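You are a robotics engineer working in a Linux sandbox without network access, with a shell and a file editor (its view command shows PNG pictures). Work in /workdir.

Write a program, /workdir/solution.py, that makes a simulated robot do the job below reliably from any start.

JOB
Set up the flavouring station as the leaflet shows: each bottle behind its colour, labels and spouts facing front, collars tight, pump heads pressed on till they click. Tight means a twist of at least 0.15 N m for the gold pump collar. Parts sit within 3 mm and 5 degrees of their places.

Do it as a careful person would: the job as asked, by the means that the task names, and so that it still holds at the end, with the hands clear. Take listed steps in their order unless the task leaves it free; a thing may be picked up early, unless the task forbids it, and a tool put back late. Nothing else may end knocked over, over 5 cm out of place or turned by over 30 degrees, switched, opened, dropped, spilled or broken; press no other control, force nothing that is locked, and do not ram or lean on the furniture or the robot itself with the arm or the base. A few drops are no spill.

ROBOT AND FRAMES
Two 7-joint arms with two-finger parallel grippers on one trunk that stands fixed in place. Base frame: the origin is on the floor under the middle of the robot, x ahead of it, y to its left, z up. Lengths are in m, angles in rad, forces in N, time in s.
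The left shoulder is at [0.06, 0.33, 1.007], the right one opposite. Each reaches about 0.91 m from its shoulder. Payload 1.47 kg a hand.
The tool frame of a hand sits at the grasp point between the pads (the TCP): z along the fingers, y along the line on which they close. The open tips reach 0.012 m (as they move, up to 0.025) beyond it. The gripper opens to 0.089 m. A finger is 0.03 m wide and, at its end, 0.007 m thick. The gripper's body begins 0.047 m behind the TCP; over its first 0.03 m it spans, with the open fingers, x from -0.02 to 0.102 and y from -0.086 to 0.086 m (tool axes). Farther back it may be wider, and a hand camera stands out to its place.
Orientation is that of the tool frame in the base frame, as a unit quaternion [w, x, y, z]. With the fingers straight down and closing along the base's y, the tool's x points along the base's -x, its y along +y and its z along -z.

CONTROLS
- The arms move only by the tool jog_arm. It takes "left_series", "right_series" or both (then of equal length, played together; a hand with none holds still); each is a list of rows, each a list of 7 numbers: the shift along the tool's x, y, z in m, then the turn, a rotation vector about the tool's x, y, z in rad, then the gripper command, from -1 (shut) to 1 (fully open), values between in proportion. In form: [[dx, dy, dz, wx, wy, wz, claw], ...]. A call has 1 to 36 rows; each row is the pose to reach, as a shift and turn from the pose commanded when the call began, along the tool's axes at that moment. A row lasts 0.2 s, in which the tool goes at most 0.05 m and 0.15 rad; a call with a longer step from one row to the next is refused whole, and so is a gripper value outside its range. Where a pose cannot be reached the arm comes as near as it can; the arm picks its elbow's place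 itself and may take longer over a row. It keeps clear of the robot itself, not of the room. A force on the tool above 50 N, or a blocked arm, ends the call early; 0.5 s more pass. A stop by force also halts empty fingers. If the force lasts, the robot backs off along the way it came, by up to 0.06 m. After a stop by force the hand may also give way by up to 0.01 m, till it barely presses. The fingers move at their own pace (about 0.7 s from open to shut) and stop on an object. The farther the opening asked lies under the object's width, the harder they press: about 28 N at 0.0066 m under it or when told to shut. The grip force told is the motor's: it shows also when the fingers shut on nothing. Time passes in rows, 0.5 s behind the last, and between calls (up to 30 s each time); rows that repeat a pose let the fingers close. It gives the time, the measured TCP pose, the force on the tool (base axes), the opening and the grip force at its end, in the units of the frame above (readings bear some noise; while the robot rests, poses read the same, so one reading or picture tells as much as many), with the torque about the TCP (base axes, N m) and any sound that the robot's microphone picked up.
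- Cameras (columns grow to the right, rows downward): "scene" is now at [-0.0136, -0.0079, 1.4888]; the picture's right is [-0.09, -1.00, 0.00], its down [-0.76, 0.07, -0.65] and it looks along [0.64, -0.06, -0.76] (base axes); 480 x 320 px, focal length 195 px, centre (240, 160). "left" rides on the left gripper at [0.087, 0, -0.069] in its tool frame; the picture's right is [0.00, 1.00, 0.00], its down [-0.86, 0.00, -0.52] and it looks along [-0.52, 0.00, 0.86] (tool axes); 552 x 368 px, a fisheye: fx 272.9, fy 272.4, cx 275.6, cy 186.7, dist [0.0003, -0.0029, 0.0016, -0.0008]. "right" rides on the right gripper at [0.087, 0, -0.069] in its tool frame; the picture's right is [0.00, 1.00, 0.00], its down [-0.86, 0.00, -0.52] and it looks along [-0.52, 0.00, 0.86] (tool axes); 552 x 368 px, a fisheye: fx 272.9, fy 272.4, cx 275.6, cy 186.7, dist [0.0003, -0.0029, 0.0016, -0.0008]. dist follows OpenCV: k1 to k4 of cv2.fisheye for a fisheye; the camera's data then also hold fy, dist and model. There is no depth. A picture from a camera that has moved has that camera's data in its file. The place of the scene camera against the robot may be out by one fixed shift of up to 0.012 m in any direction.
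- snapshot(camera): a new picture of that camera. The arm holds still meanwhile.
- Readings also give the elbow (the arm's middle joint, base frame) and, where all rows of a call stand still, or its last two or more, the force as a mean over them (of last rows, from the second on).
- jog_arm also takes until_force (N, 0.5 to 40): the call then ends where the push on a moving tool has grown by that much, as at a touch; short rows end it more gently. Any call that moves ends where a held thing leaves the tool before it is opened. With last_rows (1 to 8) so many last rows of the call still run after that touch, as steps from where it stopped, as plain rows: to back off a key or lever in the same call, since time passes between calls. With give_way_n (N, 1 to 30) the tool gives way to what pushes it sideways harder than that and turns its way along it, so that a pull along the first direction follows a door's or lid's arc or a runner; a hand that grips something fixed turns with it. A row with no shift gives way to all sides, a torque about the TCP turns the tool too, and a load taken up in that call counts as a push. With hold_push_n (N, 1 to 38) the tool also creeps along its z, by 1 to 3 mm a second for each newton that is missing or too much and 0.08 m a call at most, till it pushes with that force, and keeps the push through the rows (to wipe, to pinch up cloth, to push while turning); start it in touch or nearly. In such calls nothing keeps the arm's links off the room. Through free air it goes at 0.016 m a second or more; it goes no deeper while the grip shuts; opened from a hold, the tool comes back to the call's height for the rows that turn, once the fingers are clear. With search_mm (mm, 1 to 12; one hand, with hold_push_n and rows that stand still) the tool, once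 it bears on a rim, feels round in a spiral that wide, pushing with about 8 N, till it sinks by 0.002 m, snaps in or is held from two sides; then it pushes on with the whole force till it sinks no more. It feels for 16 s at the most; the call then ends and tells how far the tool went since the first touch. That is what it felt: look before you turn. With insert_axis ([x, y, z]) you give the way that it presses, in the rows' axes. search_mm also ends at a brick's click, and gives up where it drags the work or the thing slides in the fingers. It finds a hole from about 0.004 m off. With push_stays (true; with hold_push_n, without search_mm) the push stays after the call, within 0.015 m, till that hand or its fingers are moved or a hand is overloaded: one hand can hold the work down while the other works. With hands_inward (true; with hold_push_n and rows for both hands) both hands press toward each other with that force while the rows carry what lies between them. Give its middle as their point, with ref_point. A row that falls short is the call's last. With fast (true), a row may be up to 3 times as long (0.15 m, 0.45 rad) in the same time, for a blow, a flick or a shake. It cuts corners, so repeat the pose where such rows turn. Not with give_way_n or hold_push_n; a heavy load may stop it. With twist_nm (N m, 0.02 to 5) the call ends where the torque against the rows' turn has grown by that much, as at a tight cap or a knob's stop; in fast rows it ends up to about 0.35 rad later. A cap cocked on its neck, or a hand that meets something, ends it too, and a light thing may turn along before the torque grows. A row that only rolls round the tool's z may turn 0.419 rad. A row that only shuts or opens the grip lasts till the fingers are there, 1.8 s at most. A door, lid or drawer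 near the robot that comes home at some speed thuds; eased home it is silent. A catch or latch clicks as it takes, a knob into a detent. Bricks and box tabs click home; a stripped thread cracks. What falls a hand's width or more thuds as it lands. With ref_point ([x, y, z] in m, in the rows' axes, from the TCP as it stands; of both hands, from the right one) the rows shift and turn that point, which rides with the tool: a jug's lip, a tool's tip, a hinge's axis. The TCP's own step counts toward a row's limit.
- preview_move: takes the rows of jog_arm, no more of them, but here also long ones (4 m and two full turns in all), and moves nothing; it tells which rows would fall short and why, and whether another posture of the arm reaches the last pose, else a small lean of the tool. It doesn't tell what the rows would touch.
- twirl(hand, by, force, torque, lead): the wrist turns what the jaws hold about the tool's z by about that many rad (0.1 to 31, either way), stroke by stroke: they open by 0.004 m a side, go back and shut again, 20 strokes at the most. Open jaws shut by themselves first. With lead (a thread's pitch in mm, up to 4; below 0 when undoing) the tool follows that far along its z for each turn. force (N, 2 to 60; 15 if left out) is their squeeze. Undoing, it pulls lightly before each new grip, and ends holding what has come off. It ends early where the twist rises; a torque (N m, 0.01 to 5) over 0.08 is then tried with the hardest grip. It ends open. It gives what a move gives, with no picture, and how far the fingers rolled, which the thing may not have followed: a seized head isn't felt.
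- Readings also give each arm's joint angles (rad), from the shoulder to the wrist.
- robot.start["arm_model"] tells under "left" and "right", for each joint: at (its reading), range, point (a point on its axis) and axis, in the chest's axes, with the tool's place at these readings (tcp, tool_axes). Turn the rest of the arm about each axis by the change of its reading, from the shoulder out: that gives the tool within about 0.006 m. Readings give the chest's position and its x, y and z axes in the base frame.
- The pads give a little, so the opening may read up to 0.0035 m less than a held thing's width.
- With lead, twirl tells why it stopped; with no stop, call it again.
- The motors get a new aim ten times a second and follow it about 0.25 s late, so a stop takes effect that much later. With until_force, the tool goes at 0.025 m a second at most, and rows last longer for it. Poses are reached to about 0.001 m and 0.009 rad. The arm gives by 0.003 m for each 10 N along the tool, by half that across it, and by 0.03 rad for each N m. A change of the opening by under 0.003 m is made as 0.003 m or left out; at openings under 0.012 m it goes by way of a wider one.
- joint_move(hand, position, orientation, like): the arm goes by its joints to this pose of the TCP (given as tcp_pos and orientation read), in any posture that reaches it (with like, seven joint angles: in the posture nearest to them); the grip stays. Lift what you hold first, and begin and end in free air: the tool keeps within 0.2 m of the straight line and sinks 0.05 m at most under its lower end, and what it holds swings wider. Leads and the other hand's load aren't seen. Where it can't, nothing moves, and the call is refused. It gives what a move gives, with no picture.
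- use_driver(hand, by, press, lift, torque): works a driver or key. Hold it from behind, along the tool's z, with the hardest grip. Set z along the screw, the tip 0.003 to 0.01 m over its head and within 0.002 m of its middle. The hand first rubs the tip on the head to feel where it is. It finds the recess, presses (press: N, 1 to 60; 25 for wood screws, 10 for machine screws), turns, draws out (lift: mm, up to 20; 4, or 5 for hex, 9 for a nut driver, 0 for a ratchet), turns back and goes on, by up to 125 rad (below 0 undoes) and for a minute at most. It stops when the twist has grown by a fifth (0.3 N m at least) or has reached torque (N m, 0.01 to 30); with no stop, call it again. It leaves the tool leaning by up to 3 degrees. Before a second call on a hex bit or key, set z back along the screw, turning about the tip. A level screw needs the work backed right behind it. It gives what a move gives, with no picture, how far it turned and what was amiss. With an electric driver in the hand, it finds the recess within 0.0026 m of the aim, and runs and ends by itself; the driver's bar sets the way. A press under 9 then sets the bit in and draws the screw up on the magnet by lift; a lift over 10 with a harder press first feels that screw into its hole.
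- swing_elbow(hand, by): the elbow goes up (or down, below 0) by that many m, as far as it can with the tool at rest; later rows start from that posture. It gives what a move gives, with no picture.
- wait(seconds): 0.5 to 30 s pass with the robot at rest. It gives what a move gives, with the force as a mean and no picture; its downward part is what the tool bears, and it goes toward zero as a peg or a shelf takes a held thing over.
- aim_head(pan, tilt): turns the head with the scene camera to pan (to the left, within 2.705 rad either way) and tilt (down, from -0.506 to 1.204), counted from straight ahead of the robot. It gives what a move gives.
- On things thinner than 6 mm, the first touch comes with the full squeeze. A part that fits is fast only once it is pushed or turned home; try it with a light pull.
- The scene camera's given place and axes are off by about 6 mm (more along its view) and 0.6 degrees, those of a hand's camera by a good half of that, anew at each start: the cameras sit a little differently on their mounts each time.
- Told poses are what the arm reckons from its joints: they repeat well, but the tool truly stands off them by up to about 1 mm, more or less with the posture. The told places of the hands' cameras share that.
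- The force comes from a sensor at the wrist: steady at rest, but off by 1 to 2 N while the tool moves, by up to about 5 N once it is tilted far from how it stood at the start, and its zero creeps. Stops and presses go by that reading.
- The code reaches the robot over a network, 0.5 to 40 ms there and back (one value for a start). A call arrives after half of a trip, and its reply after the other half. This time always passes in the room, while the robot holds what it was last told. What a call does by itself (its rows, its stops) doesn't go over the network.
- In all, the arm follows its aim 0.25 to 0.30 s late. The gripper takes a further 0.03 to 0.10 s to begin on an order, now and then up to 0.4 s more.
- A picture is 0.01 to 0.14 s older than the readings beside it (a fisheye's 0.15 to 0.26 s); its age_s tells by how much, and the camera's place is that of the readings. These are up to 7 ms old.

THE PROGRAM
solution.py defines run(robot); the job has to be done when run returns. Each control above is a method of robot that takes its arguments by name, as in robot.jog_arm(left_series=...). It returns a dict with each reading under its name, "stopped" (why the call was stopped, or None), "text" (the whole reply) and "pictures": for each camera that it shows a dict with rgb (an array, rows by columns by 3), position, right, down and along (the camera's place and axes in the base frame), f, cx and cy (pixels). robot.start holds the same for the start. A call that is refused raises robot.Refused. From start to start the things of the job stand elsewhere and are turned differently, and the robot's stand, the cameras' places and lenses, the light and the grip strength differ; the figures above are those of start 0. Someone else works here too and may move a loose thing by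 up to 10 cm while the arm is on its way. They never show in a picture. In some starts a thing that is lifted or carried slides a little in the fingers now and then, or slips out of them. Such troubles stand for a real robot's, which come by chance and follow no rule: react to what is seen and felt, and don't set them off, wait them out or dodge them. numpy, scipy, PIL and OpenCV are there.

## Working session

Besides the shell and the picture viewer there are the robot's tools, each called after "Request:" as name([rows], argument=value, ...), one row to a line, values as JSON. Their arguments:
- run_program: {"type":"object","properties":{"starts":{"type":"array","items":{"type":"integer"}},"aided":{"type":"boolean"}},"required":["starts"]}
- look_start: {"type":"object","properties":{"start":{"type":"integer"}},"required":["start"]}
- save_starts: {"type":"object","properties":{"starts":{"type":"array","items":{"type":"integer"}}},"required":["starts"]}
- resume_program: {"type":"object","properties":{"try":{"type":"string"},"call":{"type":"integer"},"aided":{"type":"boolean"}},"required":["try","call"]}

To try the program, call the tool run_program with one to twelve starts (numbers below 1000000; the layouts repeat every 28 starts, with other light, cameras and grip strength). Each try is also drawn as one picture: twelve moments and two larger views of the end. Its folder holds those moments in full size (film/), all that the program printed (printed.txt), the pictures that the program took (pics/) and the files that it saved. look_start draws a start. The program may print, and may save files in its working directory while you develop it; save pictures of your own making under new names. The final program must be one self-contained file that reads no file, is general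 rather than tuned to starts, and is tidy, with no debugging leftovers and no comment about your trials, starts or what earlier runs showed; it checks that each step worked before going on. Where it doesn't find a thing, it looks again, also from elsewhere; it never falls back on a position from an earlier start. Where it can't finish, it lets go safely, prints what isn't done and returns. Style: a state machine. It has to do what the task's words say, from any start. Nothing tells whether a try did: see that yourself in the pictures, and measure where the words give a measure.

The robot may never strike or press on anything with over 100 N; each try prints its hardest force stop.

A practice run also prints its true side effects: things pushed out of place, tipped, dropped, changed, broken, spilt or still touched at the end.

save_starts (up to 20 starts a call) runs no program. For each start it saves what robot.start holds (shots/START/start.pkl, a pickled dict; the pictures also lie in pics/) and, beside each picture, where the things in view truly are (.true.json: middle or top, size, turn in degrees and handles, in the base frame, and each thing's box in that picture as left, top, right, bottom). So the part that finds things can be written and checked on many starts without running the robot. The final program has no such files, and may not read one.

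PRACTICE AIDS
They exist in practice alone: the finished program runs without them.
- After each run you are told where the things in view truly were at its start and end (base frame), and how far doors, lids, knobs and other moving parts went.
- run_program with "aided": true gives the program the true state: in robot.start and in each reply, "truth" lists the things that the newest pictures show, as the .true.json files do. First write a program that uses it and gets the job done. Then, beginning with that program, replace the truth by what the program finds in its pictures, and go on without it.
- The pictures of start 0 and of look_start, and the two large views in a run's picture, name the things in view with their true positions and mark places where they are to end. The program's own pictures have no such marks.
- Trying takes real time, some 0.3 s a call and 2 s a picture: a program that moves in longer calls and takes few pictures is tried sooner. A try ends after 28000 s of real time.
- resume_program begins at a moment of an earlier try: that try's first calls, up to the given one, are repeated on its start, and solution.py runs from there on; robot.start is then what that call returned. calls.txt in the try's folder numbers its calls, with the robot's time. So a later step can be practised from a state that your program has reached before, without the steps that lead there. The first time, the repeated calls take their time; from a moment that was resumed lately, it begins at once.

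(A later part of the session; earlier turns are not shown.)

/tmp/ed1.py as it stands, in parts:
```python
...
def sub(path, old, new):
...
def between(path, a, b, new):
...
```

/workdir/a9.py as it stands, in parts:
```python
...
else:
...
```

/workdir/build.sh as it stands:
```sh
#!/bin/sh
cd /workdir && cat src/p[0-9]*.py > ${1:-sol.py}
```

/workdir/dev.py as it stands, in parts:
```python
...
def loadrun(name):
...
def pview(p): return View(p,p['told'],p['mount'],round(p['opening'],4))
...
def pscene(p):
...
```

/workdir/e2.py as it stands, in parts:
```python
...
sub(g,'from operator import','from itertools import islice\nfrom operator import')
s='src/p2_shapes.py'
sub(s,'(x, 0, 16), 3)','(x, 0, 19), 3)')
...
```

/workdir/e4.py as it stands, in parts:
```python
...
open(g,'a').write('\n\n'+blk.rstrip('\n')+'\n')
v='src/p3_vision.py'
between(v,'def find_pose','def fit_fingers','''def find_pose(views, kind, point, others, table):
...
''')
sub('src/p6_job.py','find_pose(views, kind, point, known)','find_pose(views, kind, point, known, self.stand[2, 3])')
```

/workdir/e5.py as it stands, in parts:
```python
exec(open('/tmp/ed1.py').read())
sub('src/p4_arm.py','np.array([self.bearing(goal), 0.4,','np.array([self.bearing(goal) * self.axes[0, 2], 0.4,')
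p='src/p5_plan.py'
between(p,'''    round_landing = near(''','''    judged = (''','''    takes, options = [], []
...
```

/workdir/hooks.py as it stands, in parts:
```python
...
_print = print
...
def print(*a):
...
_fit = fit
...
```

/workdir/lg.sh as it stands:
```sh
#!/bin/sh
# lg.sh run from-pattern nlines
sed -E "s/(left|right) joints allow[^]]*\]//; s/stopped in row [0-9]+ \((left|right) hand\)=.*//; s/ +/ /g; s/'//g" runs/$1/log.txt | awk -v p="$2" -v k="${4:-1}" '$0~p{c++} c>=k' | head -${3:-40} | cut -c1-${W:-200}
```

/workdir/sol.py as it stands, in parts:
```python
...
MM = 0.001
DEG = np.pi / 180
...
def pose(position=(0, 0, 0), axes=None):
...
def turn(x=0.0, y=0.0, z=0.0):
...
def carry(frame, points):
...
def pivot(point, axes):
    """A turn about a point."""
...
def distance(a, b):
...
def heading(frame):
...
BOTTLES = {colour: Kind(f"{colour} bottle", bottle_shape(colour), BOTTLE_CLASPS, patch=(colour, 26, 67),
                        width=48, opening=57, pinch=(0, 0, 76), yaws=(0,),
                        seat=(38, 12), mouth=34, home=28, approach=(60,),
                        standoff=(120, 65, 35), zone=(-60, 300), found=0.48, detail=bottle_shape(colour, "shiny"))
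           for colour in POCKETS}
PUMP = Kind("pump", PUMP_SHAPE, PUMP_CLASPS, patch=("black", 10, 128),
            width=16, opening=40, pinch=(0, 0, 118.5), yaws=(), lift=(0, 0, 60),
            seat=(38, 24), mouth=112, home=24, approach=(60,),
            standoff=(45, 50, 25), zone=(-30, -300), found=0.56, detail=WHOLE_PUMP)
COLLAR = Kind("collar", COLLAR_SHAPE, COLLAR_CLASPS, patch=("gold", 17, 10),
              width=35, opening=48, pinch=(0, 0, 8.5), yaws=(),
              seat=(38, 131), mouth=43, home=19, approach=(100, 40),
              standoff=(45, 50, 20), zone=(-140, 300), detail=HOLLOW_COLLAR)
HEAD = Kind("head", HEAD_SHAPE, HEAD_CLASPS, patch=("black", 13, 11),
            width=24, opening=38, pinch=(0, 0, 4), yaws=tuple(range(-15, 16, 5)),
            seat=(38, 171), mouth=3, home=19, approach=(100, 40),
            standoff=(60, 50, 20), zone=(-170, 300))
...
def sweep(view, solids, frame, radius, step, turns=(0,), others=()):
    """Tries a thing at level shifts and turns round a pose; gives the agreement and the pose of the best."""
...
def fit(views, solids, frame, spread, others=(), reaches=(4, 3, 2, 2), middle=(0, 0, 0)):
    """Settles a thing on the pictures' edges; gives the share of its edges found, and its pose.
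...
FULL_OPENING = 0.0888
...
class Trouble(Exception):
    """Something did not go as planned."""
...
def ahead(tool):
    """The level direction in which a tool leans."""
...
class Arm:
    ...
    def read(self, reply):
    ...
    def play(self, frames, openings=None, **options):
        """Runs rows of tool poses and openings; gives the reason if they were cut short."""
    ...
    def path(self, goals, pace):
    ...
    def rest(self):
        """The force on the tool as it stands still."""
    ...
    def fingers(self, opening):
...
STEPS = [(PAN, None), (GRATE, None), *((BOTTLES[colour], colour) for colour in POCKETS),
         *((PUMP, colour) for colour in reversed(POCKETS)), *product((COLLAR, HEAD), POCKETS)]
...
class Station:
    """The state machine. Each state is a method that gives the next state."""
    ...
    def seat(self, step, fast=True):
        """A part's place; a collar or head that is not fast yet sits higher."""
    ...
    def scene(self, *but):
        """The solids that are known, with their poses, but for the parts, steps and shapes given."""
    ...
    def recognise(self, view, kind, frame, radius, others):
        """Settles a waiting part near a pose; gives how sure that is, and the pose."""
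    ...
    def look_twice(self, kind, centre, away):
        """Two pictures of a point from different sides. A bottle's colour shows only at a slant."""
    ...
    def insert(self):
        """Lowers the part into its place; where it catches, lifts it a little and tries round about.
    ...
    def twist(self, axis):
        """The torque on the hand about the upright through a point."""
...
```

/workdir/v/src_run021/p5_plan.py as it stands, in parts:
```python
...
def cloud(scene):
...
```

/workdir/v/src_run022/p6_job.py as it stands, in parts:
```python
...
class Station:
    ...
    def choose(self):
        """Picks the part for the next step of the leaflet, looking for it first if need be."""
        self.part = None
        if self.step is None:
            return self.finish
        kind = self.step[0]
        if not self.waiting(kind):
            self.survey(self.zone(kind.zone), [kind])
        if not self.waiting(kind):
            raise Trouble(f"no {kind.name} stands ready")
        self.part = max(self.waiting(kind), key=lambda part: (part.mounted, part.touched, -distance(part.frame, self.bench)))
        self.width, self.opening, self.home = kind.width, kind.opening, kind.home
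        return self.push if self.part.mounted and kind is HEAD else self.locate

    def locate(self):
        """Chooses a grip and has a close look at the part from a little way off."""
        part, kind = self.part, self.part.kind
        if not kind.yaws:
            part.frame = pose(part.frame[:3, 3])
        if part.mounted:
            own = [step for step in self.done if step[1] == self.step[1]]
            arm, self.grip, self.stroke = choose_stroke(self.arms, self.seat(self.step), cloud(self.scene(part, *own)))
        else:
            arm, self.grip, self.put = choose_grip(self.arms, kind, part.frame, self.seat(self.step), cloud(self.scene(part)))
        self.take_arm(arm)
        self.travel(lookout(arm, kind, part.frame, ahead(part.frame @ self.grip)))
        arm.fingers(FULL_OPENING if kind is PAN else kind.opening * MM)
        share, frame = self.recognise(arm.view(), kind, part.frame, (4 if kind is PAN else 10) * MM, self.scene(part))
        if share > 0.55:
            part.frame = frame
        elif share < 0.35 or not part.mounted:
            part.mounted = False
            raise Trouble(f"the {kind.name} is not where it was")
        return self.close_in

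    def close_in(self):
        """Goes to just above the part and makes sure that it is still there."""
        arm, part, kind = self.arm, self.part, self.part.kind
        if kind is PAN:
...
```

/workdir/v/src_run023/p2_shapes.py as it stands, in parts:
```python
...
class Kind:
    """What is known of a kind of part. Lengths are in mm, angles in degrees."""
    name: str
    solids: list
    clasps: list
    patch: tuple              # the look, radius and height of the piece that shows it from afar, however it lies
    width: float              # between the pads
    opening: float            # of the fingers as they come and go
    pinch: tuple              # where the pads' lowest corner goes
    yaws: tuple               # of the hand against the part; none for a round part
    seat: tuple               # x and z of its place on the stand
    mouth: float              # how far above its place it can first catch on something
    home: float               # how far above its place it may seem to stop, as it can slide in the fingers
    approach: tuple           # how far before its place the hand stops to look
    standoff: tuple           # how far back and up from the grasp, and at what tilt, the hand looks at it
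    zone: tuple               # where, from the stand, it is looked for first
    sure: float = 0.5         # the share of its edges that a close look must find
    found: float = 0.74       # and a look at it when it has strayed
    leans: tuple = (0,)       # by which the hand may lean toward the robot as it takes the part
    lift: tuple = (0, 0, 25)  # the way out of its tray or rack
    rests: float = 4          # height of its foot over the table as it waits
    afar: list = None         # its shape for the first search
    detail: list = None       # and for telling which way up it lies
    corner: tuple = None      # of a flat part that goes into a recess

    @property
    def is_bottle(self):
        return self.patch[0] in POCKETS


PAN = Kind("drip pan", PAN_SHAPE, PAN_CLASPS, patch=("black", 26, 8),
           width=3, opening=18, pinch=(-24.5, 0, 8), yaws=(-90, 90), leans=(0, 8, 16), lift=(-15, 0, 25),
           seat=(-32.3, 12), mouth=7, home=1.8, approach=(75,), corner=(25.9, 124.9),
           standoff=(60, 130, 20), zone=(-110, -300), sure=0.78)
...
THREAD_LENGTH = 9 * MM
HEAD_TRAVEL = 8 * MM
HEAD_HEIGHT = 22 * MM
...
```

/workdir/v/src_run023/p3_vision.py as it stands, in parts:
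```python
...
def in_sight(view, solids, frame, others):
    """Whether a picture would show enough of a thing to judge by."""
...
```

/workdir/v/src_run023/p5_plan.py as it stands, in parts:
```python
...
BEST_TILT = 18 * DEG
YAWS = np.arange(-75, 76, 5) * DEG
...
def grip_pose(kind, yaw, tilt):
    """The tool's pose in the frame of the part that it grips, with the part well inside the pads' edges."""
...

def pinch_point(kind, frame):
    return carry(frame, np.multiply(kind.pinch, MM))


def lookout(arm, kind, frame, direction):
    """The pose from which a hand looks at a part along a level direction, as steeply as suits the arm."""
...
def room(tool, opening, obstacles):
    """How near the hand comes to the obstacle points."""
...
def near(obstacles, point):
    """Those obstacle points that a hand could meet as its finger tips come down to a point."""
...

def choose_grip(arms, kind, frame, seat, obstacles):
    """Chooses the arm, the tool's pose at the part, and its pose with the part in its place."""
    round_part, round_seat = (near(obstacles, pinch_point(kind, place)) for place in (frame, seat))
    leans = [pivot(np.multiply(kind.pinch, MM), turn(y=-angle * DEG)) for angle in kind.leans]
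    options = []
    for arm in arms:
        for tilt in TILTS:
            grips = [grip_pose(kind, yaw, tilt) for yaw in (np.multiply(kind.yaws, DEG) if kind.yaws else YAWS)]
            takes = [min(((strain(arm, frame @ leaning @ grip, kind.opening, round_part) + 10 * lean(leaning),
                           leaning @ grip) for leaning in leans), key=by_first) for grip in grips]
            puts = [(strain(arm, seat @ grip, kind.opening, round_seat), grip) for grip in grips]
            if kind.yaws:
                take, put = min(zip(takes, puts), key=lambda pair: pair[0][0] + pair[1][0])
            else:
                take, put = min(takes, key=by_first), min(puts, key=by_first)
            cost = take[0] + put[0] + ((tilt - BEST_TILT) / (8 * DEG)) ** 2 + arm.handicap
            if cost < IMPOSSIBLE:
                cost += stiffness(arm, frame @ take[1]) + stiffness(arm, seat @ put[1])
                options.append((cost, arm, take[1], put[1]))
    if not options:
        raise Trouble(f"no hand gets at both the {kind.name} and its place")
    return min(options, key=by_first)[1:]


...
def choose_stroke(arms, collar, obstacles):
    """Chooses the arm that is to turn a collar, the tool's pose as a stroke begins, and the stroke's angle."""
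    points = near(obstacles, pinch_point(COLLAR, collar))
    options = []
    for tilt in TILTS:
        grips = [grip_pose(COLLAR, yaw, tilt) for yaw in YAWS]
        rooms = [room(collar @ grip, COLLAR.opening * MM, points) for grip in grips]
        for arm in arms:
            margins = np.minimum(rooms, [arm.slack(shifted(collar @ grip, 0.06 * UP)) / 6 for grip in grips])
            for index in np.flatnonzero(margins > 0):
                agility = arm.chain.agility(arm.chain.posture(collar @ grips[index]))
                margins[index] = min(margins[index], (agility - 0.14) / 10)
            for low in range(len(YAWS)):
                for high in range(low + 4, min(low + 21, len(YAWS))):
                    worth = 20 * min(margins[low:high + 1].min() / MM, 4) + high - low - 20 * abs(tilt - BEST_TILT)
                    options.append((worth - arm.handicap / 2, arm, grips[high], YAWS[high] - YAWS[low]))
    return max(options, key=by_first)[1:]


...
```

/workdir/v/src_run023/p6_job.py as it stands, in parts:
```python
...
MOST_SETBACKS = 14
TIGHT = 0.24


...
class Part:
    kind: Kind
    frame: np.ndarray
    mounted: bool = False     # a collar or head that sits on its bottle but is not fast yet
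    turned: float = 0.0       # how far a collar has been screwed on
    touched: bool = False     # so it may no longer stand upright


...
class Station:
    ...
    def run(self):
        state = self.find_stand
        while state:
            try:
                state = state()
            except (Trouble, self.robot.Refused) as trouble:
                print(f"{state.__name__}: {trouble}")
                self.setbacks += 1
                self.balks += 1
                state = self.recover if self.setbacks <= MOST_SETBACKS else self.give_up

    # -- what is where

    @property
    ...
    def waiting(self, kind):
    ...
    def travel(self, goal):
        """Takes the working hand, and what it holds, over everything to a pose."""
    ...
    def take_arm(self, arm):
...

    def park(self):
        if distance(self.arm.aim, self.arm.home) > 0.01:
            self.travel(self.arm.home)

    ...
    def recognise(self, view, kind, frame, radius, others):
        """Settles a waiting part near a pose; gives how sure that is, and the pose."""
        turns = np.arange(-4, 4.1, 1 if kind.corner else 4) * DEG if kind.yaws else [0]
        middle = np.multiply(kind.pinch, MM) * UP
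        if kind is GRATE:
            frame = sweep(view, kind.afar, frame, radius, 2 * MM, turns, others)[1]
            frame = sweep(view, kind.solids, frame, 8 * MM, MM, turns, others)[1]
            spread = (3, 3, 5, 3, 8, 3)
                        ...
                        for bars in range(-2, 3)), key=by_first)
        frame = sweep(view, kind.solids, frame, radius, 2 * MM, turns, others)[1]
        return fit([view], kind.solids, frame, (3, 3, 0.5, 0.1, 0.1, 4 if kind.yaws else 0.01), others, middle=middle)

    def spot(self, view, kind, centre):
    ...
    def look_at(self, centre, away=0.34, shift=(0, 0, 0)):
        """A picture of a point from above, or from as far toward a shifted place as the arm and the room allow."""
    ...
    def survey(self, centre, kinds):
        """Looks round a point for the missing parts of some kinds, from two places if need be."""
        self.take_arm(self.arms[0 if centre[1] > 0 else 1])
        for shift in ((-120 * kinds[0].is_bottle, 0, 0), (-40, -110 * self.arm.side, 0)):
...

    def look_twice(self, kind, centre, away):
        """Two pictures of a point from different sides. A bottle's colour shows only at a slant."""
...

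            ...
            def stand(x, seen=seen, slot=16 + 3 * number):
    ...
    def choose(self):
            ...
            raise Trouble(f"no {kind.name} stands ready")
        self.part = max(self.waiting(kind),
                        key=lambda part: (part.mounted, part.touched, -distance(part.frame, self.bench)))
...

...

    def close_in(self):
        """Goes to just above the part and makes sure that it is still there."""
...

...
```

```bash
cd /workdir && OMP_NUM_THREADS=1 python3 a9.py 023_start128 81 82 85 86 89 91
```

```text
(no output)
```

View /workdir/v/a.png

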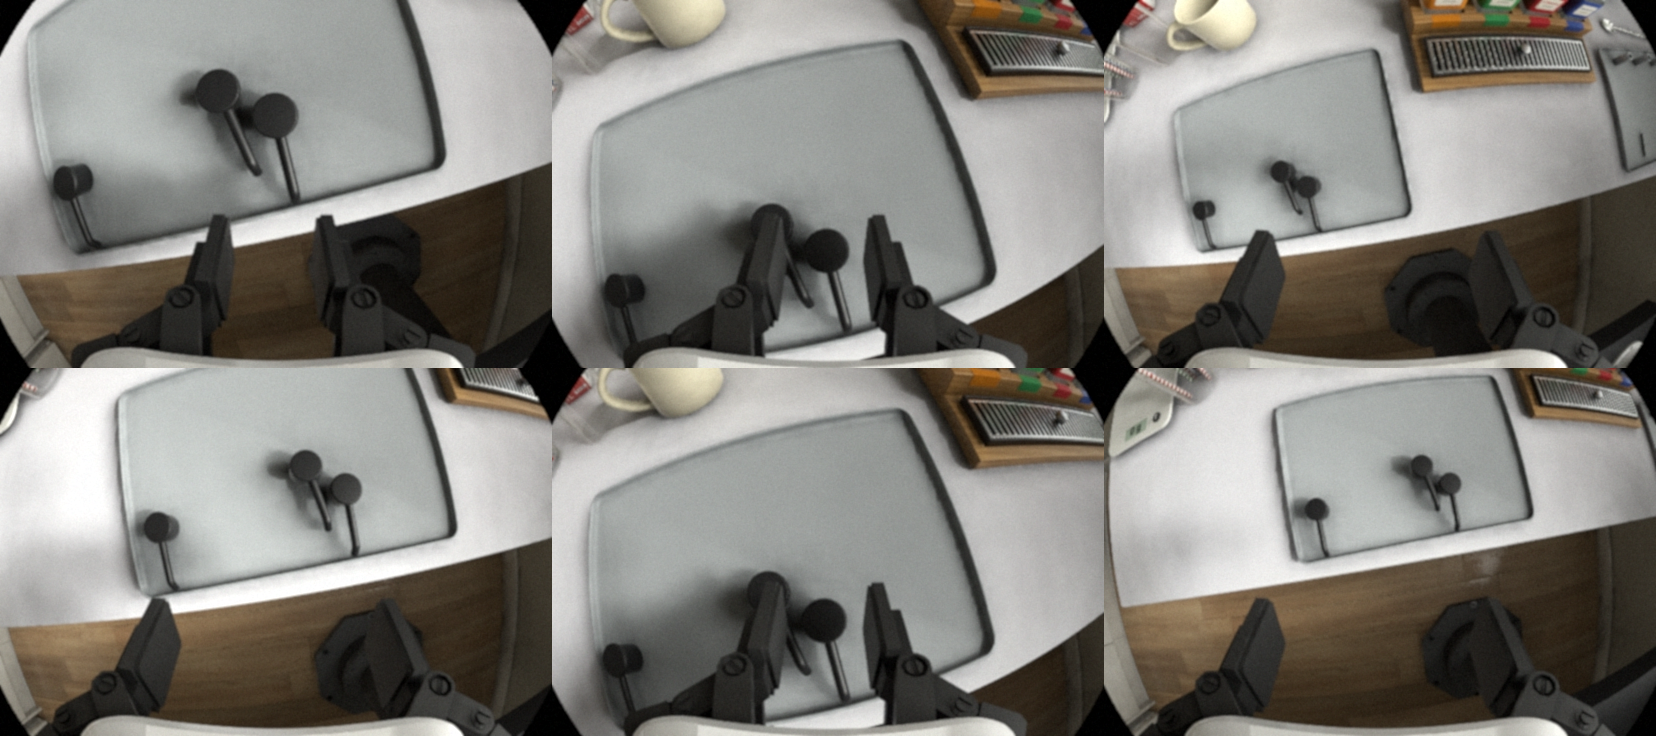

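```bash
cd /workdir && sed -n '1928,1975p' runs/023_start128/log.txt | grep -v "join" | sed -E "s/(left|right) joints allow[^]]*\]//; s/ +/ /g" | cut -c1-150; echo; W=135 ./lg.sh 023_start130 '^TUCK' 62 | cut -c1-135
```

```text
CHOOSE ('head', 'orange')
LOCATE ('head', 'orange')
 #1461 pic 129
 share 0.21
!! locate: the head is not where it was
RECOVER ('head', 'orange')
CHECK_STAND ('head', 'orange')
 #1470 pic 130
 share 0.91
 stand -
 #1477 pic 131
 known [('head', [582.0, 394.0])]
 cpu recover 3.1
CHOOSE ('head', 'orange')
LOCATE ('head', 'orange')
 #1482 pic 132
 share 0.86
 part head - left tilt 30 yaw -10
CLOSE_IN ('head', 'orange')

TUCK (drip pan, None)
 #82 104.8 jog_ r n=9 [580.6 49.1 824.3] F [ 0.2 0.1 -0.9] T -0.02 0.04 0.01 op 3.2 J [ 0.4 0.6 0.2 1.8 0.2 0.5 -1.1] 
 #83 106.0 jog_ r n=3 [580.5 49.1 824.4] F [ 0.2 0.1 -0.9] T 0.00 0.04 0.01 op 3.2 J [ 0.4 0.6 0.2 1.8 0.2 0.5 -1.1] 
 #84 110.2 jog_ r n=18 {until_force: 7} [580.1 48.5 806.6] F [ 0.6 -0.5 0. ] T 0.12 0.10 0.04 op 3.2 J [ 0.4 0.6 0.2 1.8 0.2 0.4 -1.2] 
 #85 111.4 jog_ r n=3 [580.1 48.7 806.7] F [ 0.3 -0.4 -0.2] T 0.13 0.05 0.03 op 3.2 J [ 0.4 0.6 0.2 1.8 0.2 0.4 -1.2] 
 #86 112.5 jog_ r n=3 [580.1 48.7 806.7] F [ 0.3 -0.4 -0.2] T 0.13 0.06 0.04 op 3.2 J [ 0.4 0.6 0.2 1.8 0.2 0.4 -1.2] 
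 #87 113.9 jog_ r n=4 [580.1 50. 806.3] F [ 0.2 0. -0.4] T 0.09 0.02 0.01 op 3.2 J [ 0.4 0.6 0.2 1.8 0.1 0.4 -1.2] 
 #88 115.3 jog_ r n=4 [580.1 49.9 806.3] F [ 0.3 0. -0.5] T 0.07 0.03 0.02 op 3.2 J [ 0.4 0.6 0.2 1.8 0.1 0.4 -1.2] 
 #89 116.6 jog_ r n=4 [579.8 51. 806.6] F [ 0.5 -0.3 -0.6] T 0.12 0.06 0.02 op 3.2 J [ 0.4 0.6 0.2 1.8 0.1 0.4 -1.1] 
 #90 118.0 jog_ r n=4 [579.7 52.2 806.4] F [ 0.4 0.1 -0.3] T 0.06 0.06 0.02 op 3.2 J [ 0.4 0.6 0.2 1.8 0.1 0.4 -1.1] 
 #91 119.3 jog_ r n=4 [579.7 52.2 806.4] F [ 0.6 0. -0.4] T 0.07 0.08 0.03 op 3.2 J [ 0.4 0.6 0.2 1.8 0.1 0.4 -1.1] 
 #92 120.7 jog_ r n=4 [579.7 53.2 806.3] F [ 0.3 0. -0.8] T 0.09 0.04 0.01 op 3.2 J [ 0.5 0.6 0.2 1.8 0.1 0.4 -1.1] 
 #93 122.0 jog_ r n=4 [579.6 54.1 806.1] F [-0.1 -0.4 -0.5] T 0.03 0.01 -0.01 op 3.2 J [ 0.5 0.6 0.2 1.8 0.1 0.4 -1.1] 
 #94 123.4 jog_ r n=4 [579.6 54.1 806.1] F [ 0. -0.6 -0.6] T 0.03 0.03 0.00 op 3.2 J [ 0.5 0.6 0.2 1.8 0.1 0.4 -1.1] 
 #95 124.7 jog_ r n=4 [579.6 54.1 806.1] F [-0.9 -2.4 0. ] T 0.04 0.02 -0.01 op 3.2 J [ 0.5 0.6 0.2 1.8 0.1 0.4 -1.1] 
 #96 126.5 jog_ r n=6 {until_force: 7} [580.7 52.9 802.2] F [ 0.2 -0.3 1.3] T -0.20 0.01 -0.02 op 3.2 J [ 0.4 0.6 0.2 1.8 0.2 0.4 -1.2]
 #97 127.6 jog_ r n=3 [580.7 52.9 802.2] F [0.2 0.3 2.5] T -0.17 -0.01 -0.03 op 3.2 J [ 0.4 0.6 0.2 1.8 0.2 0.4 -1.2] 
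 dip False height 9.2
 #98 129.4 jog_ r n=6 [582.3 45.3 824.2] F [ 0.4 0.3 -1. ] T -0.04 0.07 0.01 op 3.2 J [ 0.4 0.6 0.2 1.8 0.1 0.5 -1.1] 
 #99 130.3 jog_ r n=2 [582.2 45.3 824. ] F [ 0.5 0.2 -1. ] T -0.02 0.08 0.02 op 3.2 J [ 0.4 0.6 0.2 1.8 0.1 0.5 -1.1] 
 #100 131.3 jog_ r n=2 [581.9 45.2 823.7] F [ 0.5 0.3 -0.9] T -0.05 0.09 0.01 op 3.2 J [ 0.4 0.6 0.2 1.8 0.1 0.5 -1.1] 
 #101 132.4 jog_ r n=3 [582.1 45.3 823.8] F [ 0.5 0.2 -0.9] T -0.02 0.09 0.03 op 3.2 J [ 0.4 0.6 0.2 1.8 0.1 0.5 -1.1] 
 #102 136.6 jog_ r n=18 {until_force: 7} [582.4 45.2 806. ] F [0.1 0.2 0.1] T 0.05 0.04 0.02 op 3.2 J [ 0.4 0.6 0.2 1.8 0.1 0.4 -1.2] 
 #103 137.7 jog_ r n=3 [582.2 45.1 805.9] F [0.4 0.6 0.1] T 0.05 0.06 0.01 op 3.2 J [ 0.4 0.6 0.2 1.8 0.1 0.4 -1.2] 
 #104 138.9 jog_ r n=3 [582.2 45.1 805.8] F [0.2 0.7 0.1] T 0.03 0.04 0.00 op 3.2 J [ 0.4 0.6 0.2 1.8 0.1 0.4 -1.2] 
 #105 140.2 jog_ r n=4 [582. 46. 806.] F [ 0.3 0.2 -0.1] T 0.02 0.05 0.01 op 3.2 J [ 0.4 0.6 0.2 1.8 0.1 0.4 -1.2] 
 #106 141.6 jog_ r n=4 [581.9 46. 806. ] F [ 0.3 0.2 -0.3] T 0.01 0.05 0.00 op 3.2 J [ 0.4 0.6 0.2 1.8 0.1 0.4 -1.2] 
 #107 142.9 jog_ r n=4 [581.8 47. 806.5] F [ 0.1 0.1 -0.9] T -0.01 0.03 0.01 op 3.2 J [ 0.4 0.6 0.2 1.8 0.1 0.4 -1.2] 
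 #108 144.3 jog_ r n=4 [581.7 48.2 805.8] F [ 0.2 0.1 -0.8] T 0.02 0.03 0.01 op 3.2 J [ 0.4 0.6 0.2 1.8 0.1 0.4 -1.2] 
 #109 145.7 jog_ r n=4 [581.8 48.1 805.8] F [ 0.2 0.2 -0.9] T 0.01 0.02 0.01 op 3.2 J [ 0.4 0.6 0.2 1.8 0.1 0.4 -1.2] 
 #110 147.0 jog_ r n=4 [581.8 49. 806.1] F [ 0.3 0.2 -0.4] T 0.03 0.05 0.01 op 3.2 J [ 0.4 0.6 0.2 1.8 0.1 0.4 -1.2] 
 #111 148.3 jog_ r n=4 [581.8 49.9 806.7] F [ 0.1 -0.3 -0.8] T 0.04 0.03 0.01 op 3.2 J [ 0.4 0.6 0.2 1.8 0.1 0.4 -1.2] 
 #112 149.7 jog_ r n=4 [581.8 51. 806.3] F [ 0.5 -0.2 -0.7] T 0.02 0.08 0.02 op 3.2 J [ 0.4 0.6 0.2 1.8 0.1 0.4 -1.1] 
 #113 151.1 jog_ r n=4 [581.8 51. 806.3] F [ 0.4 -0.3 -0.7] T 0.04 0.07 0.03 op 3.2 J [ 0.4 0.6 0.2 1.8 0.1 0.4 -1.1] 
 #114 152.4 jog_ r n=4 [581.5 51.9 806.2] F [ 0.4 -0.1 -0.5] T 0.05 0.06 0.03 op 3.2 J [ 0.4 0.6 0.2 1.8 0.1 0.4 -1.1] 
 #115 153.8 jog_ r n=4 [581.5 53.1 806.8] F [ 0.4 -0.2 -0.8] T 0.03 0.07 0.02 op 3.2 J [ 0.4 0.6 0.2 1.8 0.1 0.4 -1.1] 
 #116 155.1 jog_ r n=4 [581.6 53.9 806.4] F [ 0.4 -0.5 -0.8] T -0.02 0.08 0.01 op 3.2 J [ 0.4 0.6 0.2 1.8 0.1 0.4 -1.1] 
 #117 156.5 jog_ r n=4 [581.7 53.9 806.5] F [ 0.3 -0.5 -0.9] T -0.02 0.07 0.01 op 3.2 J [ 0.4 0.6 0.2 1.8 0.1 0.4 -1.1] 
 #118 157.8 jog_ r n=4 [581.6 53.9 806.4] F [-0.4 -2.5 -0.1] T -0.01 0.07 -0.01 op 3.2 J [ 0.4 0.6 0.2 1.8 0.1 0.4 -1.1] 
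 #119 159.6 jog_ r n=6 {until_force: 7} [582.8 53.1 802.2] F [ 0.3 -0.9 1. ] T -0.08 0.00 -0.01 op 3.2 J [ 0.4 0.6 0.2 1.8 0.2 0.4 -1.2
 #120 160.7 jog_ r n=3 [582.8 53.1 802.2] F [ 0.5 -0.2 1.8] T -0.12 0.01 -0.02 op 3.2 J [ 0.4 0.6 0.2 1.8 0.2 0.4 -1.2] 
 dip False height 9.1
!! tuck: the drip pan does not go into its place
RECOVER (drip pan, None)
 #121 161.9 jog_ r n=3 [582.8 53.1 802.2] F [0.6 0.1 2. ] T -0.10 0.00 -0.01 op 3.2 J [ 0.4 0.6 0.2 1.8 0.2 0.4 -1.2] 
 #122 163.2 jog_ r n=4 [583.2 52.9 817.7] F [ 0.4 0.1 -1. ] T 0.00 0.07 0.02 op 3.2 J [ 0.4 0.6 0.2 1.8 0.2 0.4 -1.2] 
 #123 164.2 join r n=0 [583.3 52.4 853.7] F [ 0.4 0.2 -0.6] T -0.04 0.07 0.01 op 3.2 J [ 0.4 0.5 0.2 1.8 0.2 0.5 -1.2] 
 #124 165.4 join r n=0 [475.5 51.9 853.3] F [ 0.4 0.2 -0.9] T -0.03 0.08 0.02 op 3.2 J [ 0.5 0.3 0.2 2. 0.4 0.6 -1.2] 
 #125 166.2 join r n=0 [476.2 52.7 836.4] F [ 0.3 -0.6 -0.7] T 0.07 0.05 0.01 op 3.2 J [ 0.5 0.4 0.2 2. 0.4 0.5 -1.2] 
 #126 171.9 jog_ r n=29 {until_force: 3.5} [475.8 52.4 791.3] F [ 0.1 -0.7 0.9] T 0.01 0.05 0.01 op 2.7 J [ 0.5 0.5 0.2 2.1 0.4 0.4 -1.
 #127 172.9 jog_ r n=2 [475.8 52.6 791.3] F [0. 0.2 0.2] T -0.01 0.00 0.01 op 2.7 J [ 0.5 0.5 0.2 2.1 0.4 0.4 -1.2] 
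 laid lean 0 heading 0 foot 5.0
 #128 174.1 jog_ r n=2 [475.8 52.6 791.3] F [0.1 0. 0.2] T -0.02 0.01 0.00 op 18.1 J [ 0.5 0.5 0.2 2.1 0.4 0.4 -1.2] 
 #129 175.6 jog_ r n=5 [475.8 52.3 841.9] F [ 0.2 0. -0.1] T 0.00 0.03 0.01 op 18.1 J [ 0.4 0.4 0.2 2. 0.4 0.6 -1.2] 
CHECK_STAND (drip pan, None)
 #130 176.7 join r n=0 [476. 51.6 949.2] F [ 0.2 -0.2 -0.3] T 0.03 0.02 0.01 op 18.1 J [ 0.6 0.2 0.1 1.9 0.3 0.8 -1.1] 
 #131 177.9 join r n=0 [523.5 37.2 954.8] F [-0.2 -0.2 -0.4] T 0.05 -0.05 -0.01 op 18.1 J [ 0.6 0.1 0.1 2.1 0.4 0.5 -0.8] 
 #132 179.5 join r n=0 [570.4 21.6 958.6] F [ 0.1 -0.3 -0.3] T 0.04 -0.02 0.02 op 18.1 J [ 0.6 0.2 -0. 2.1 0. 0.1 -0. ] 
 #133 181.0 jog_ r n=2 [570.6 21.4 958.5] F [-0.2 -0.6 0. ] T 0.06 -0.03 0.04 op 88.8 J [ 0.6 0.2 -0. 2.1 0. 0.1 -0. ] 
 #134 181.8 jog_ r n=1 [570.6 21.4 958.6] F [-0.1 -0.6 0. ] T 0.06 -0.02 0.04 op 88.8 J [ 0.6 0.2 -0. 2.1 0. 0.1 -0. ] 
 #135 pic 14
 share 0.95
```

```bash
cd /workdir && OMP_NUM_THREADS=1 python3 a9.py 023_start128 120 121 122 129 131 132; sed -n '1850,1927p' runs/023_start128/log.txt | grep -E "pic|^[A-Z!]|known|share" | tr '\n' ';' | cut -c1-1200
```

```text
  #1408 pic 122;  share 0.06;!! locate: the head is not where it was;RECOVER ('head', 'green');CHECK_STAND ('head', 'green');  #1417 pic 123;  share 0.91;  #1422 pic 124;  known [('head', [577.0, 393.0]), ('head', [617.0, 273.0])];CHOOSE ('head', 'green');LOCATE ('head', 'green');  #1427 pic 125;  share 0.97;CLOSE_IN ('head', 'green');  #1430 pic 126;  share 1.00;GRASP ('head', 'green');BRING ('head', 'green');  #1441 pic 127;  share 0.92;  #1444 pic 128;  share 0.93;INSERT ('head', 'green');TAKES_STEM ('head', 'green');PRESS ('head', 'green');RELEASE ('head', 'green');
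```

View /workdir/v/a.png

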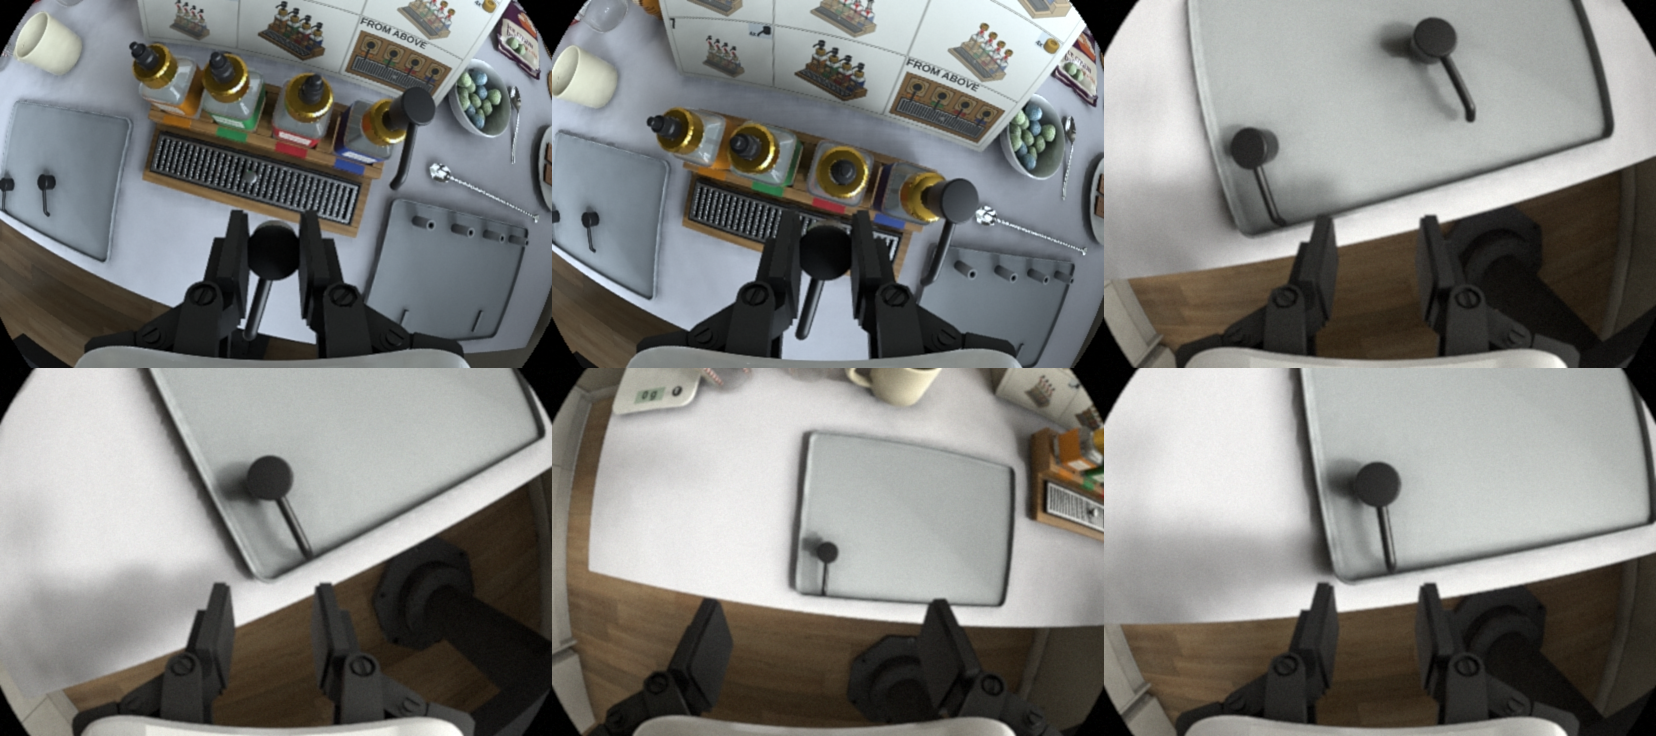

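```bash
cd /workdir && cat > /tmp/q1.py <<'E'
import sys; sys.path.insert(0,'/workdir')
from dev import *
P=loadrun('023_start128')
for i in (80,81,122,125,129,132):
    p=P[i]; st=pscene(p); v=pview(p)
    for q in st.loose:
        if q.kind is HEAD and q.frame[1,3]>0.38:
            o=st.scene(q); sh,F=st.recognise(v,HEAD,q.frame,10*MM,o)
            s2,G=sweep(v,HEAD.solids,q.frame,10*MM,2*MM,np.arange(-16,17,4)*DEG,o); s3,G=fit([v],HEAD.solids,G,(3,3,.5,.1,.1,4),o)
            print(i,q.frame[:3,3]*1e3,'%.1f'%(heading(q.frame)/DEG),'-> %.2f'%sh,F[:3,3]*1e3,'%.1f'%(heading(F)/DEG),'| wide %.2f %.2f'%(s2,s3),G[:3,3]*1e3,'%.1f'%(heading(G)/DEG))
E
OMP_NUM_THREADS=1 python3 /tmp/q1.py
```

```text
80 [577.22 392.99 753.63] -20.5 -> 0.00 [577.22 392.99 753.63] -20.5 | wide 0.00 0.00 [577.22 392.99 753.63] -20.5
81 [577.22 392.99 753.63] -20.5 -> 0.63 [576.34 394.05 753.27] -22.2 | wide 0.85 0.92 [576.26 393.76 753.45] 0.3
122 [577.22 392.99 753.63] -20.5 -> 0.62 [581.43 394.6  753.16] -22.9 | wide 0.73 0.92 [581.34 394.51 753.24] 1.1
125 [577.22 392.99 753.63] -20.5 -> 0.62 [580.99 395.06 753.2 ] -15.4 | wide 0.85 0.87 [580.98 395.07 753.14] 1.1
129 [577.22 392.99 753.63] -20.5 -> 0.21 [581.74 397.07 753.7 ] -25.5 | wide 0.66 0.61 [581.28 393.69 753.32] -2.3
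132 [581.53 394.18 753.78] 2.1 -> 0.86 [581.31 393.6  753.6 ] 1.9 | wide 0.91 0.86 [581.31 393.6  753.6 ] 1.9
```

```bash
cd /workdir
./build.sh && (cat sol.py; echo "AUDIT = False"; cat hooks.py; cat <<'E'
STEPS[:] = [(BOTTLES['blue'], 'blue'), (PUMP, 'blue'), (COLLAR, 'blue'), (HEAD, 'blue')]
def _audit(s, note):
    step = (HEAD, 'blue'); seat = s.seat(step); V = s.look_twice(HEAD, carry(seat, (-0.015, 0, 0.015)), 0.19); o = s.scene(step, s.part)
    sh, F = max((_fit(V, HEAD.solids, seat @ pose(axes=turn(z=a * DEG)), (1.5, 1.5, 3, 1, 1, 8), o, (5, 4, 3, 2, 2)) for a in (-16, -8, 0, 8, 16)), key=by_first)
    print(note, '%.2f dz %+.1f yaw %+.1f' % (sh, (F - seat)[2, 3] * 1e3, heading(F) / DEG))
_rel = Station.release
def release(s):
    if s.step[0] is HEAD:
        arm = s.arm; axis = s.target[:3, 3]; arm.rest(); idle = s.twist(axis); T = []
        for k in range(12):
            arm.play([pivot(axis, turn(z=1 * DEG)) @ arm.aim]); arm.rest(); T.append(s.twist(axis) - idle)
            if abs(T[-1]) > 0.3: break
        _print('twist', ' '.join('%.2f' % t for t in T))
        r = _rel(s); _audit(s, 'after'); return r
    return _rel(s)
Station.release = release
E
) > solution.py && python3 -c "import solution"
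```

```text
(no output)
```

Request:
run_program(starts=[4,8])

```text
start 4: the program ran to its end; ended at 465 s after 315 calls; force stops 0; side effects: none; picture: runs/024_start4/film.png
truly, at the start (base frame, m): oak syrup stand middle [0.64, 0.055, 0.773], turned -90.0 degrees; square caramel bottle middle [0.617, 0.474, 0.816], turned -90.0 degrees; square mint bottle middle [0.617, 0.398, 0.816], turned -90.0 degrees; square cherry bottle middle [0.617, 0.322, 0.816], turned -90.0 degrees; square blueberry bottle middle [0.617, 0.246, 0.816], turned -90.0 degrees; dip tube pump middle [0.625, -0.145, 0.829], turned -90.0 degrees; dip tube pump middle [0.625, -0.215, 0.829], turned -90.0 degrees; dip tube pump middle [0.625, -0.285, 0.829], turned -90.0 degrees; dip tube pump middle [0.625, -0.355, 0.829], turned -90.0 degrees; black drip pan middle [0.555, -0.25, 0.762], turned -90.0 degrees; steel drip grate middle [0.477, -0.25, 0.773], turned -90.0 degrees; gold pump collar middle [0.545, 0.474, 0.764], turned -90.0 degrees; gold pump collar middle [0.545, 0.398, 0.764], turned -90.0 degrees; gold pump collar middle [0.545, 0.322, 0.764], turned -90.0 degrees; gold pump collar middle [0.545, 0.246, 0.764], turned -90.0 degrees; black pump head middle [0.478, 0.474, 0.765], turned -90.0 degrees
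truly, at the end (base frame, m): oak syrup stand middle [0.64, 0.055, 0.773], turned -90.0 degrees; square caramel bottle middle [0.617, 0.474, 0.816], turned -90.0 degrees; square mint bottle middle [0.617, 0.398, 0.816], turned -90.0 degrees; square cherry bottle middle [0.617, 0.322, 0.816], turned -90.0 degrees; square blueberry bottle middle [0.678, -0.044, 0.824], turned -89.0 degrees; dip tube pump middle [0.625, -0.145, 0.829], turned -90.0 degrees; dip tube pump middle [0.678, -0.044, 0.849], turned -73.0 degrees; dip tube pump middle [0.625, -0.285, 0.829], turned -90.0 degrees; dip tube pump middle [0.625, -0.355, 0.829], turned -90.0 degrees; black drip pan middle [0.555, -0.25, 0.762], turned -90.0 degrees; steel drip grate middle [0.477, -0.25, 0.773], turned -90.0 degrees; gold pump collar middle [0.545, 0.474, 0.764], turned -90.0 degrees; gold pump collar middle [0.545, 0.398, 0.764], turned -90.0 degrees; gold pump collar middle [0.678, -0.044, 0.882], turned -126.0 degrees; gold pump collar middle [0.545, 0.246, 0.764], turned -90.0 degrees; black pump head middle [0.478, 0.474, 0.765], turned -90.0 degrees
twist 0.01 -0.01 -0.01 -0.02 -0.00 0.00 -0.00 0.01 -0.01 -0.02 -0.01 -0.01
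459 after 0.85 dz +1.7 yaw +12.5
done 4 of 4 clock 464.7

start 8: the program ran to its end; ended at 497 s after 340 calls; force stops 0; side effects: none; picture: runs/024_start8/film.png
truly, at the start (base frame, m): oak syrup stand middle [0.64, 0.005, 0.773], turned -90.0 degrees; square caramel bottle middle [0.615, 0.432, 0.816], turned -91.0 degrees; square mint bottle middle [0.614, 0.356, 0.816], turned -91.0 degrees; square cherry bottle middle [0.612, 0.28, 0.816], turned -91.0 degrees; square blueberry bottle middle [0.611, 0.204, 0.816], turned -91.0 degrees; dip tube pump middle [0.603, -0.204, 0.829], turned -90.0 degrees; dip tube pump middle [0.603, -0.274, 0.829], turned -90.0 degrees; dip tube pump middle [0.602, -0.344, 0.829], turned -90.0 degrees; dip tube pump middle [0.602, -0.414, 0.829], turned -90.0 degrees; black drip pan middle [0.533, -0.309, 0.762], turned -90.0 degrees; steel drip grate middle [0.455, -0.308, 0.773], turned -90.0 degrees; gold pump collar middle [0.543, 0.433, 0.764], turned -91.0 degrees; gold pump collar middle [0.542, 0.357, 0.764], turned -91.0 degrees; gold pump collar middle [0.54, 0.281, 0.764], turned -91.0 degrees; gold pump collar middle [0.539, 0.205, 0.764], turned -91.0 degrees; black pump head middle [0.476, 0.434, 0.765], turned -91.0 degrees
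truly, at the end (base frame, m): oak syrup stand middle [0.64, 0.005, 0.773], turned -90.0 degrees; square caramel bottle middle [0.615, 0.432, 0.816], turned -91.0 degrees; square mint bottle middle [0.614, 0.356, 0.816], turned -91.0 degrees; square cherry bottle middle [0.612, 0.28, 0.816], turned -91.0 degrees; square blueberry bottle middle [0.678, -0.094, 0.824], turned -89.0 degrees; dip tube pump middle [0.678, -0.094, 0.849], turned -85.0 degrees; dip tube pump middle [0.603, -0.274, 0.829], turned -90.0 degrees; dip tube pump middle [0.602, -0.344, 0.829], turned -90.0 degrees; dip tube pump middle [0.602, -0.414, 0.829], turned -90.0 degrees; black drip pan middle [0.533, -0.309, 0.762], turned -90.0 degrees; steel drip grate middle [0.455, -0.308, 0.773], turned -90.0 degrees; gold pump collar middle [0.543, 0.433, 0.764], turned -91.0 degrees; gold pump collar middle [0.678, -0.094, 0.882], turned -138.0 degrees; gold pump collar middle [0.54, 0.281, 0.764], turned -91.0 degrees; gold pump collar middle [0.539, 0.205, 0.764], turned -91.0 degrees; black pump head middle [0.657, -0.099, 0.926], turned -78.0 degrees
twist -0.01 -0.00 0.01 -0.00 -0.00 0.01 0.01 0.02 0.01 0.02 0.02 -0.01
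492 after 0.82 dz +1.2 yaw +12.6
done 4 of 4 clock 497.4
```

```bash
cd /workdir
cat > /tmp/t2.py <<'E'
exec(open('/tmp/ed1.py').read())
p2,p3,p5,p6=('src/p2_shapes.py','src/p3_vision.py','src/p5_plan.py','src/p6_job.py')
sub(p2,'HEAD_TRAVEL = 8 * MM','HEAD_TRAVEL = 6.5 * MM')
# planning: grips, hemmed in
sub(p5,'''def pinch_point(kind, frame):''','''def grip_poses(kind, tilt):
    return [grip_pose(kind, yaw, tilt) for yaw in (np.multiply(kind.yaws, DEG) if kind.yaws else YAWS)]


def pinch_point(kind, frame):''')
sub(p5,'''            grips = [grip_pose(kind, yaw, tilt) for yaw in (np.multiply(kind.yaws, DEG) if kind.yaws else YAWS)]
''','''            grips = grip_poses(kind, tilt)
''')
sub(p5,'''        grips = [grip_pose(COLLAR, yaw, tilt) for yaw in YAWS]
''','''        grips = grip_poses(COLLAR, tilt)
''')
sub(p5,'''def choose_grip(arms, kind, frame, seat, obstacles):''','''def hemmed_in(kind, frame, obstacles):
    """Whether other things leave the fingers no room round an upright part."""
    points = near(obstacles, pinch_point(kind, frame))
    return all(room(frame @ grip, kind.opening * MM, points) < MM for grip in grip_poses(kind, BEST_TILT))


def choose_grip(arms, kind, frame, seat, obstacles):''')
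# job
sub(p6,'''TIGHT = 0.24
''','''TIGHT = 0.24         # N m, well above the twist that is asked for
ASKEW = 3 * DEG      # a spout that points farther aside is turned
''')
sub(p6,'''    mounted: bool = False     # a collar or head that sits on its bottle but is not fast yet''','''    mounted: bool = False     # a collar or head that sits on its bottle but is not finished yet''')
sub(p6,'''                state = self.recover if self.setbacks <= MOST_SETBACKS else self.give_up
''','''                state = self.recover
            if state and self.setbacks > MOST_SETBACKS:
                state = self.give_up
''')
sub(p6,'''        self.setbacks += 1
        if self.setbacks > MOST_SETBACKS:
            return self.give_up
        arm, take''','''        self.setbacks += 1
        arm, take''')
sub(p6,'''    @property
    def holding(self):''','''    def round_bottle(self):
        """Points on what stands round the bottle that is being fitted."""
        return cloud(self.scene(self.part, *(step for step in self.done if step[1] == self.step[1])))

    @property
    def holding(self):''')
sub(p6,'''    def park(self):''','''    def take_arm_for(self, point):
        self.take_arm(self.arms[0 if point[1] > 0 else 1])

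    def park(self):''')
s=open(p6).read(); assert s.count('self.take_arm(self.arms[0 if centre[1] > 0 else 1])')==2
open(p6,'w').write(s.replace('self.take_arm(self.arms[0 if centre[1] > 0 else 1])','self.take_arm_for(centre)'))
sub(p6,'''        frame = sweep(view, kind.solids, frame, radius, 2 * MM, turns, others)[1]
        return fit([view], kind.solids, frame, (3, 3, 0.5, 0.1, 0.1, 4 if kind.yaws else 0.01), others, middle=middle)
''','''        spread = (3, 3, 0.5, 0.1, 0.1, 4 if kind.yaws else 0.01)
        guesses = (sweep(view, kind.solids, frame @ pose(axes=turn(z=yaw * DEG)), radius, 2 * MM, turns, others)[1]
                   for yaw in (range(-36, 37, 12) if kind is HEAD else [0]))
        return max((fit([view], kind.solids, guess, spread, others, middle=middle) for guess in guesses), key=by_first)
''')
sub(p6,'''    def look_twice(self, kind, centre, away):''','''    def review(self, part):
        """Looks whether a part's neighbours are still where they were, and for those that are not."""
        neighbours = [other for other in self.loose if other is not part and distance(other.frame, part.frame) < 0.15]
        if not neighbours:
            return
        centre = np.r_[part.frame[:2, 3], self.stand[2, 3]]
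        self.take_arm_for(centre)
        view = self.look_at(centre, shift=(-120 * any(other.kind.is_bottle for other in neighbours), 0, 0))
        gone = [other for other in neighbours if in_sight(view, other.kind.solids, other.frame, self.scene(other))
                and self.recognise(view, other.kind, other.frame, 4 * MM, self.scene(other))[0] < 0.45]
        self.loose = [other for other in self.loose if other not in gone]
        for other in gone:
            self.survey(np.r_[other.frame[:2, 3], self.stand[2, 3]], [other.kind])

    def look_twice(self, kind, centre, away):''')
between(p6,'''        self.part = max(self.waiting(kind),''','''    def close_in(self):''','''        self.part = max(self.waiting(kind), key=lambda part: (
            part.mounted, not self.blocked(part), part.touched, -distance(part.frame, self.bench)))
        self.width, self.opening, self.home = kind.width, kind.opening, kind.home
        if self.part.mounted and kind is HEAD:
            return self.push
        return self.pick_up if self.blocked(self.part) and self.balks % 2 else self.locate

    def locate(self):
        """Chooses a grip and has a close look at the part from a little way off."""
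        part, kind, seat = self.part, self.part.kind, self.seat(self.step)
        if not kind.yaws:
            part.frame = pose(part.frame[:3, 3])
        if part.mounted:
            arm, self.grip, self.stroke = choose_stroke(self.arms, seat, self.round_bottle())
        else:
            arm, self.grip, self.put = choose_grip(self.arms, kind, part.frame, seat, cloud(self.scene(part)))
        self.take_arm(arm)
        self.travel(lookout(arm, kind, part.frame, ahead(part.frame @ self.grip)))
        arm.fingers(FULL_OPENING if kind is PAN else kind.opening * MM)
        share, frame = self.recognise(arm.view(), kind, part.frame, (4 if kind is PAN else 10) * MM, self.scene(part))
        if share > 0.55:
            part.frame = frame
        elif share < 0.35 or not part.mounted:
            part.mounted = False
            raise Trouble(f"the {kind.name} is not where it was")
        return self.close_in

''')
E
cat /tmp/ed1.py
```

```text
import re
def sub(path, old, new):
    s=open(path).read(); assert s.count(old)==1, (path, old, s.count(old)); open(path,'w').write(s.replace(old,new))
def between(path, a, b, new):
    s=open(path).read(); i=s.index(a); j=s.index(b,i) if b else len(s); open(path,'w').write(s[:i]+new+s[j:])
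```

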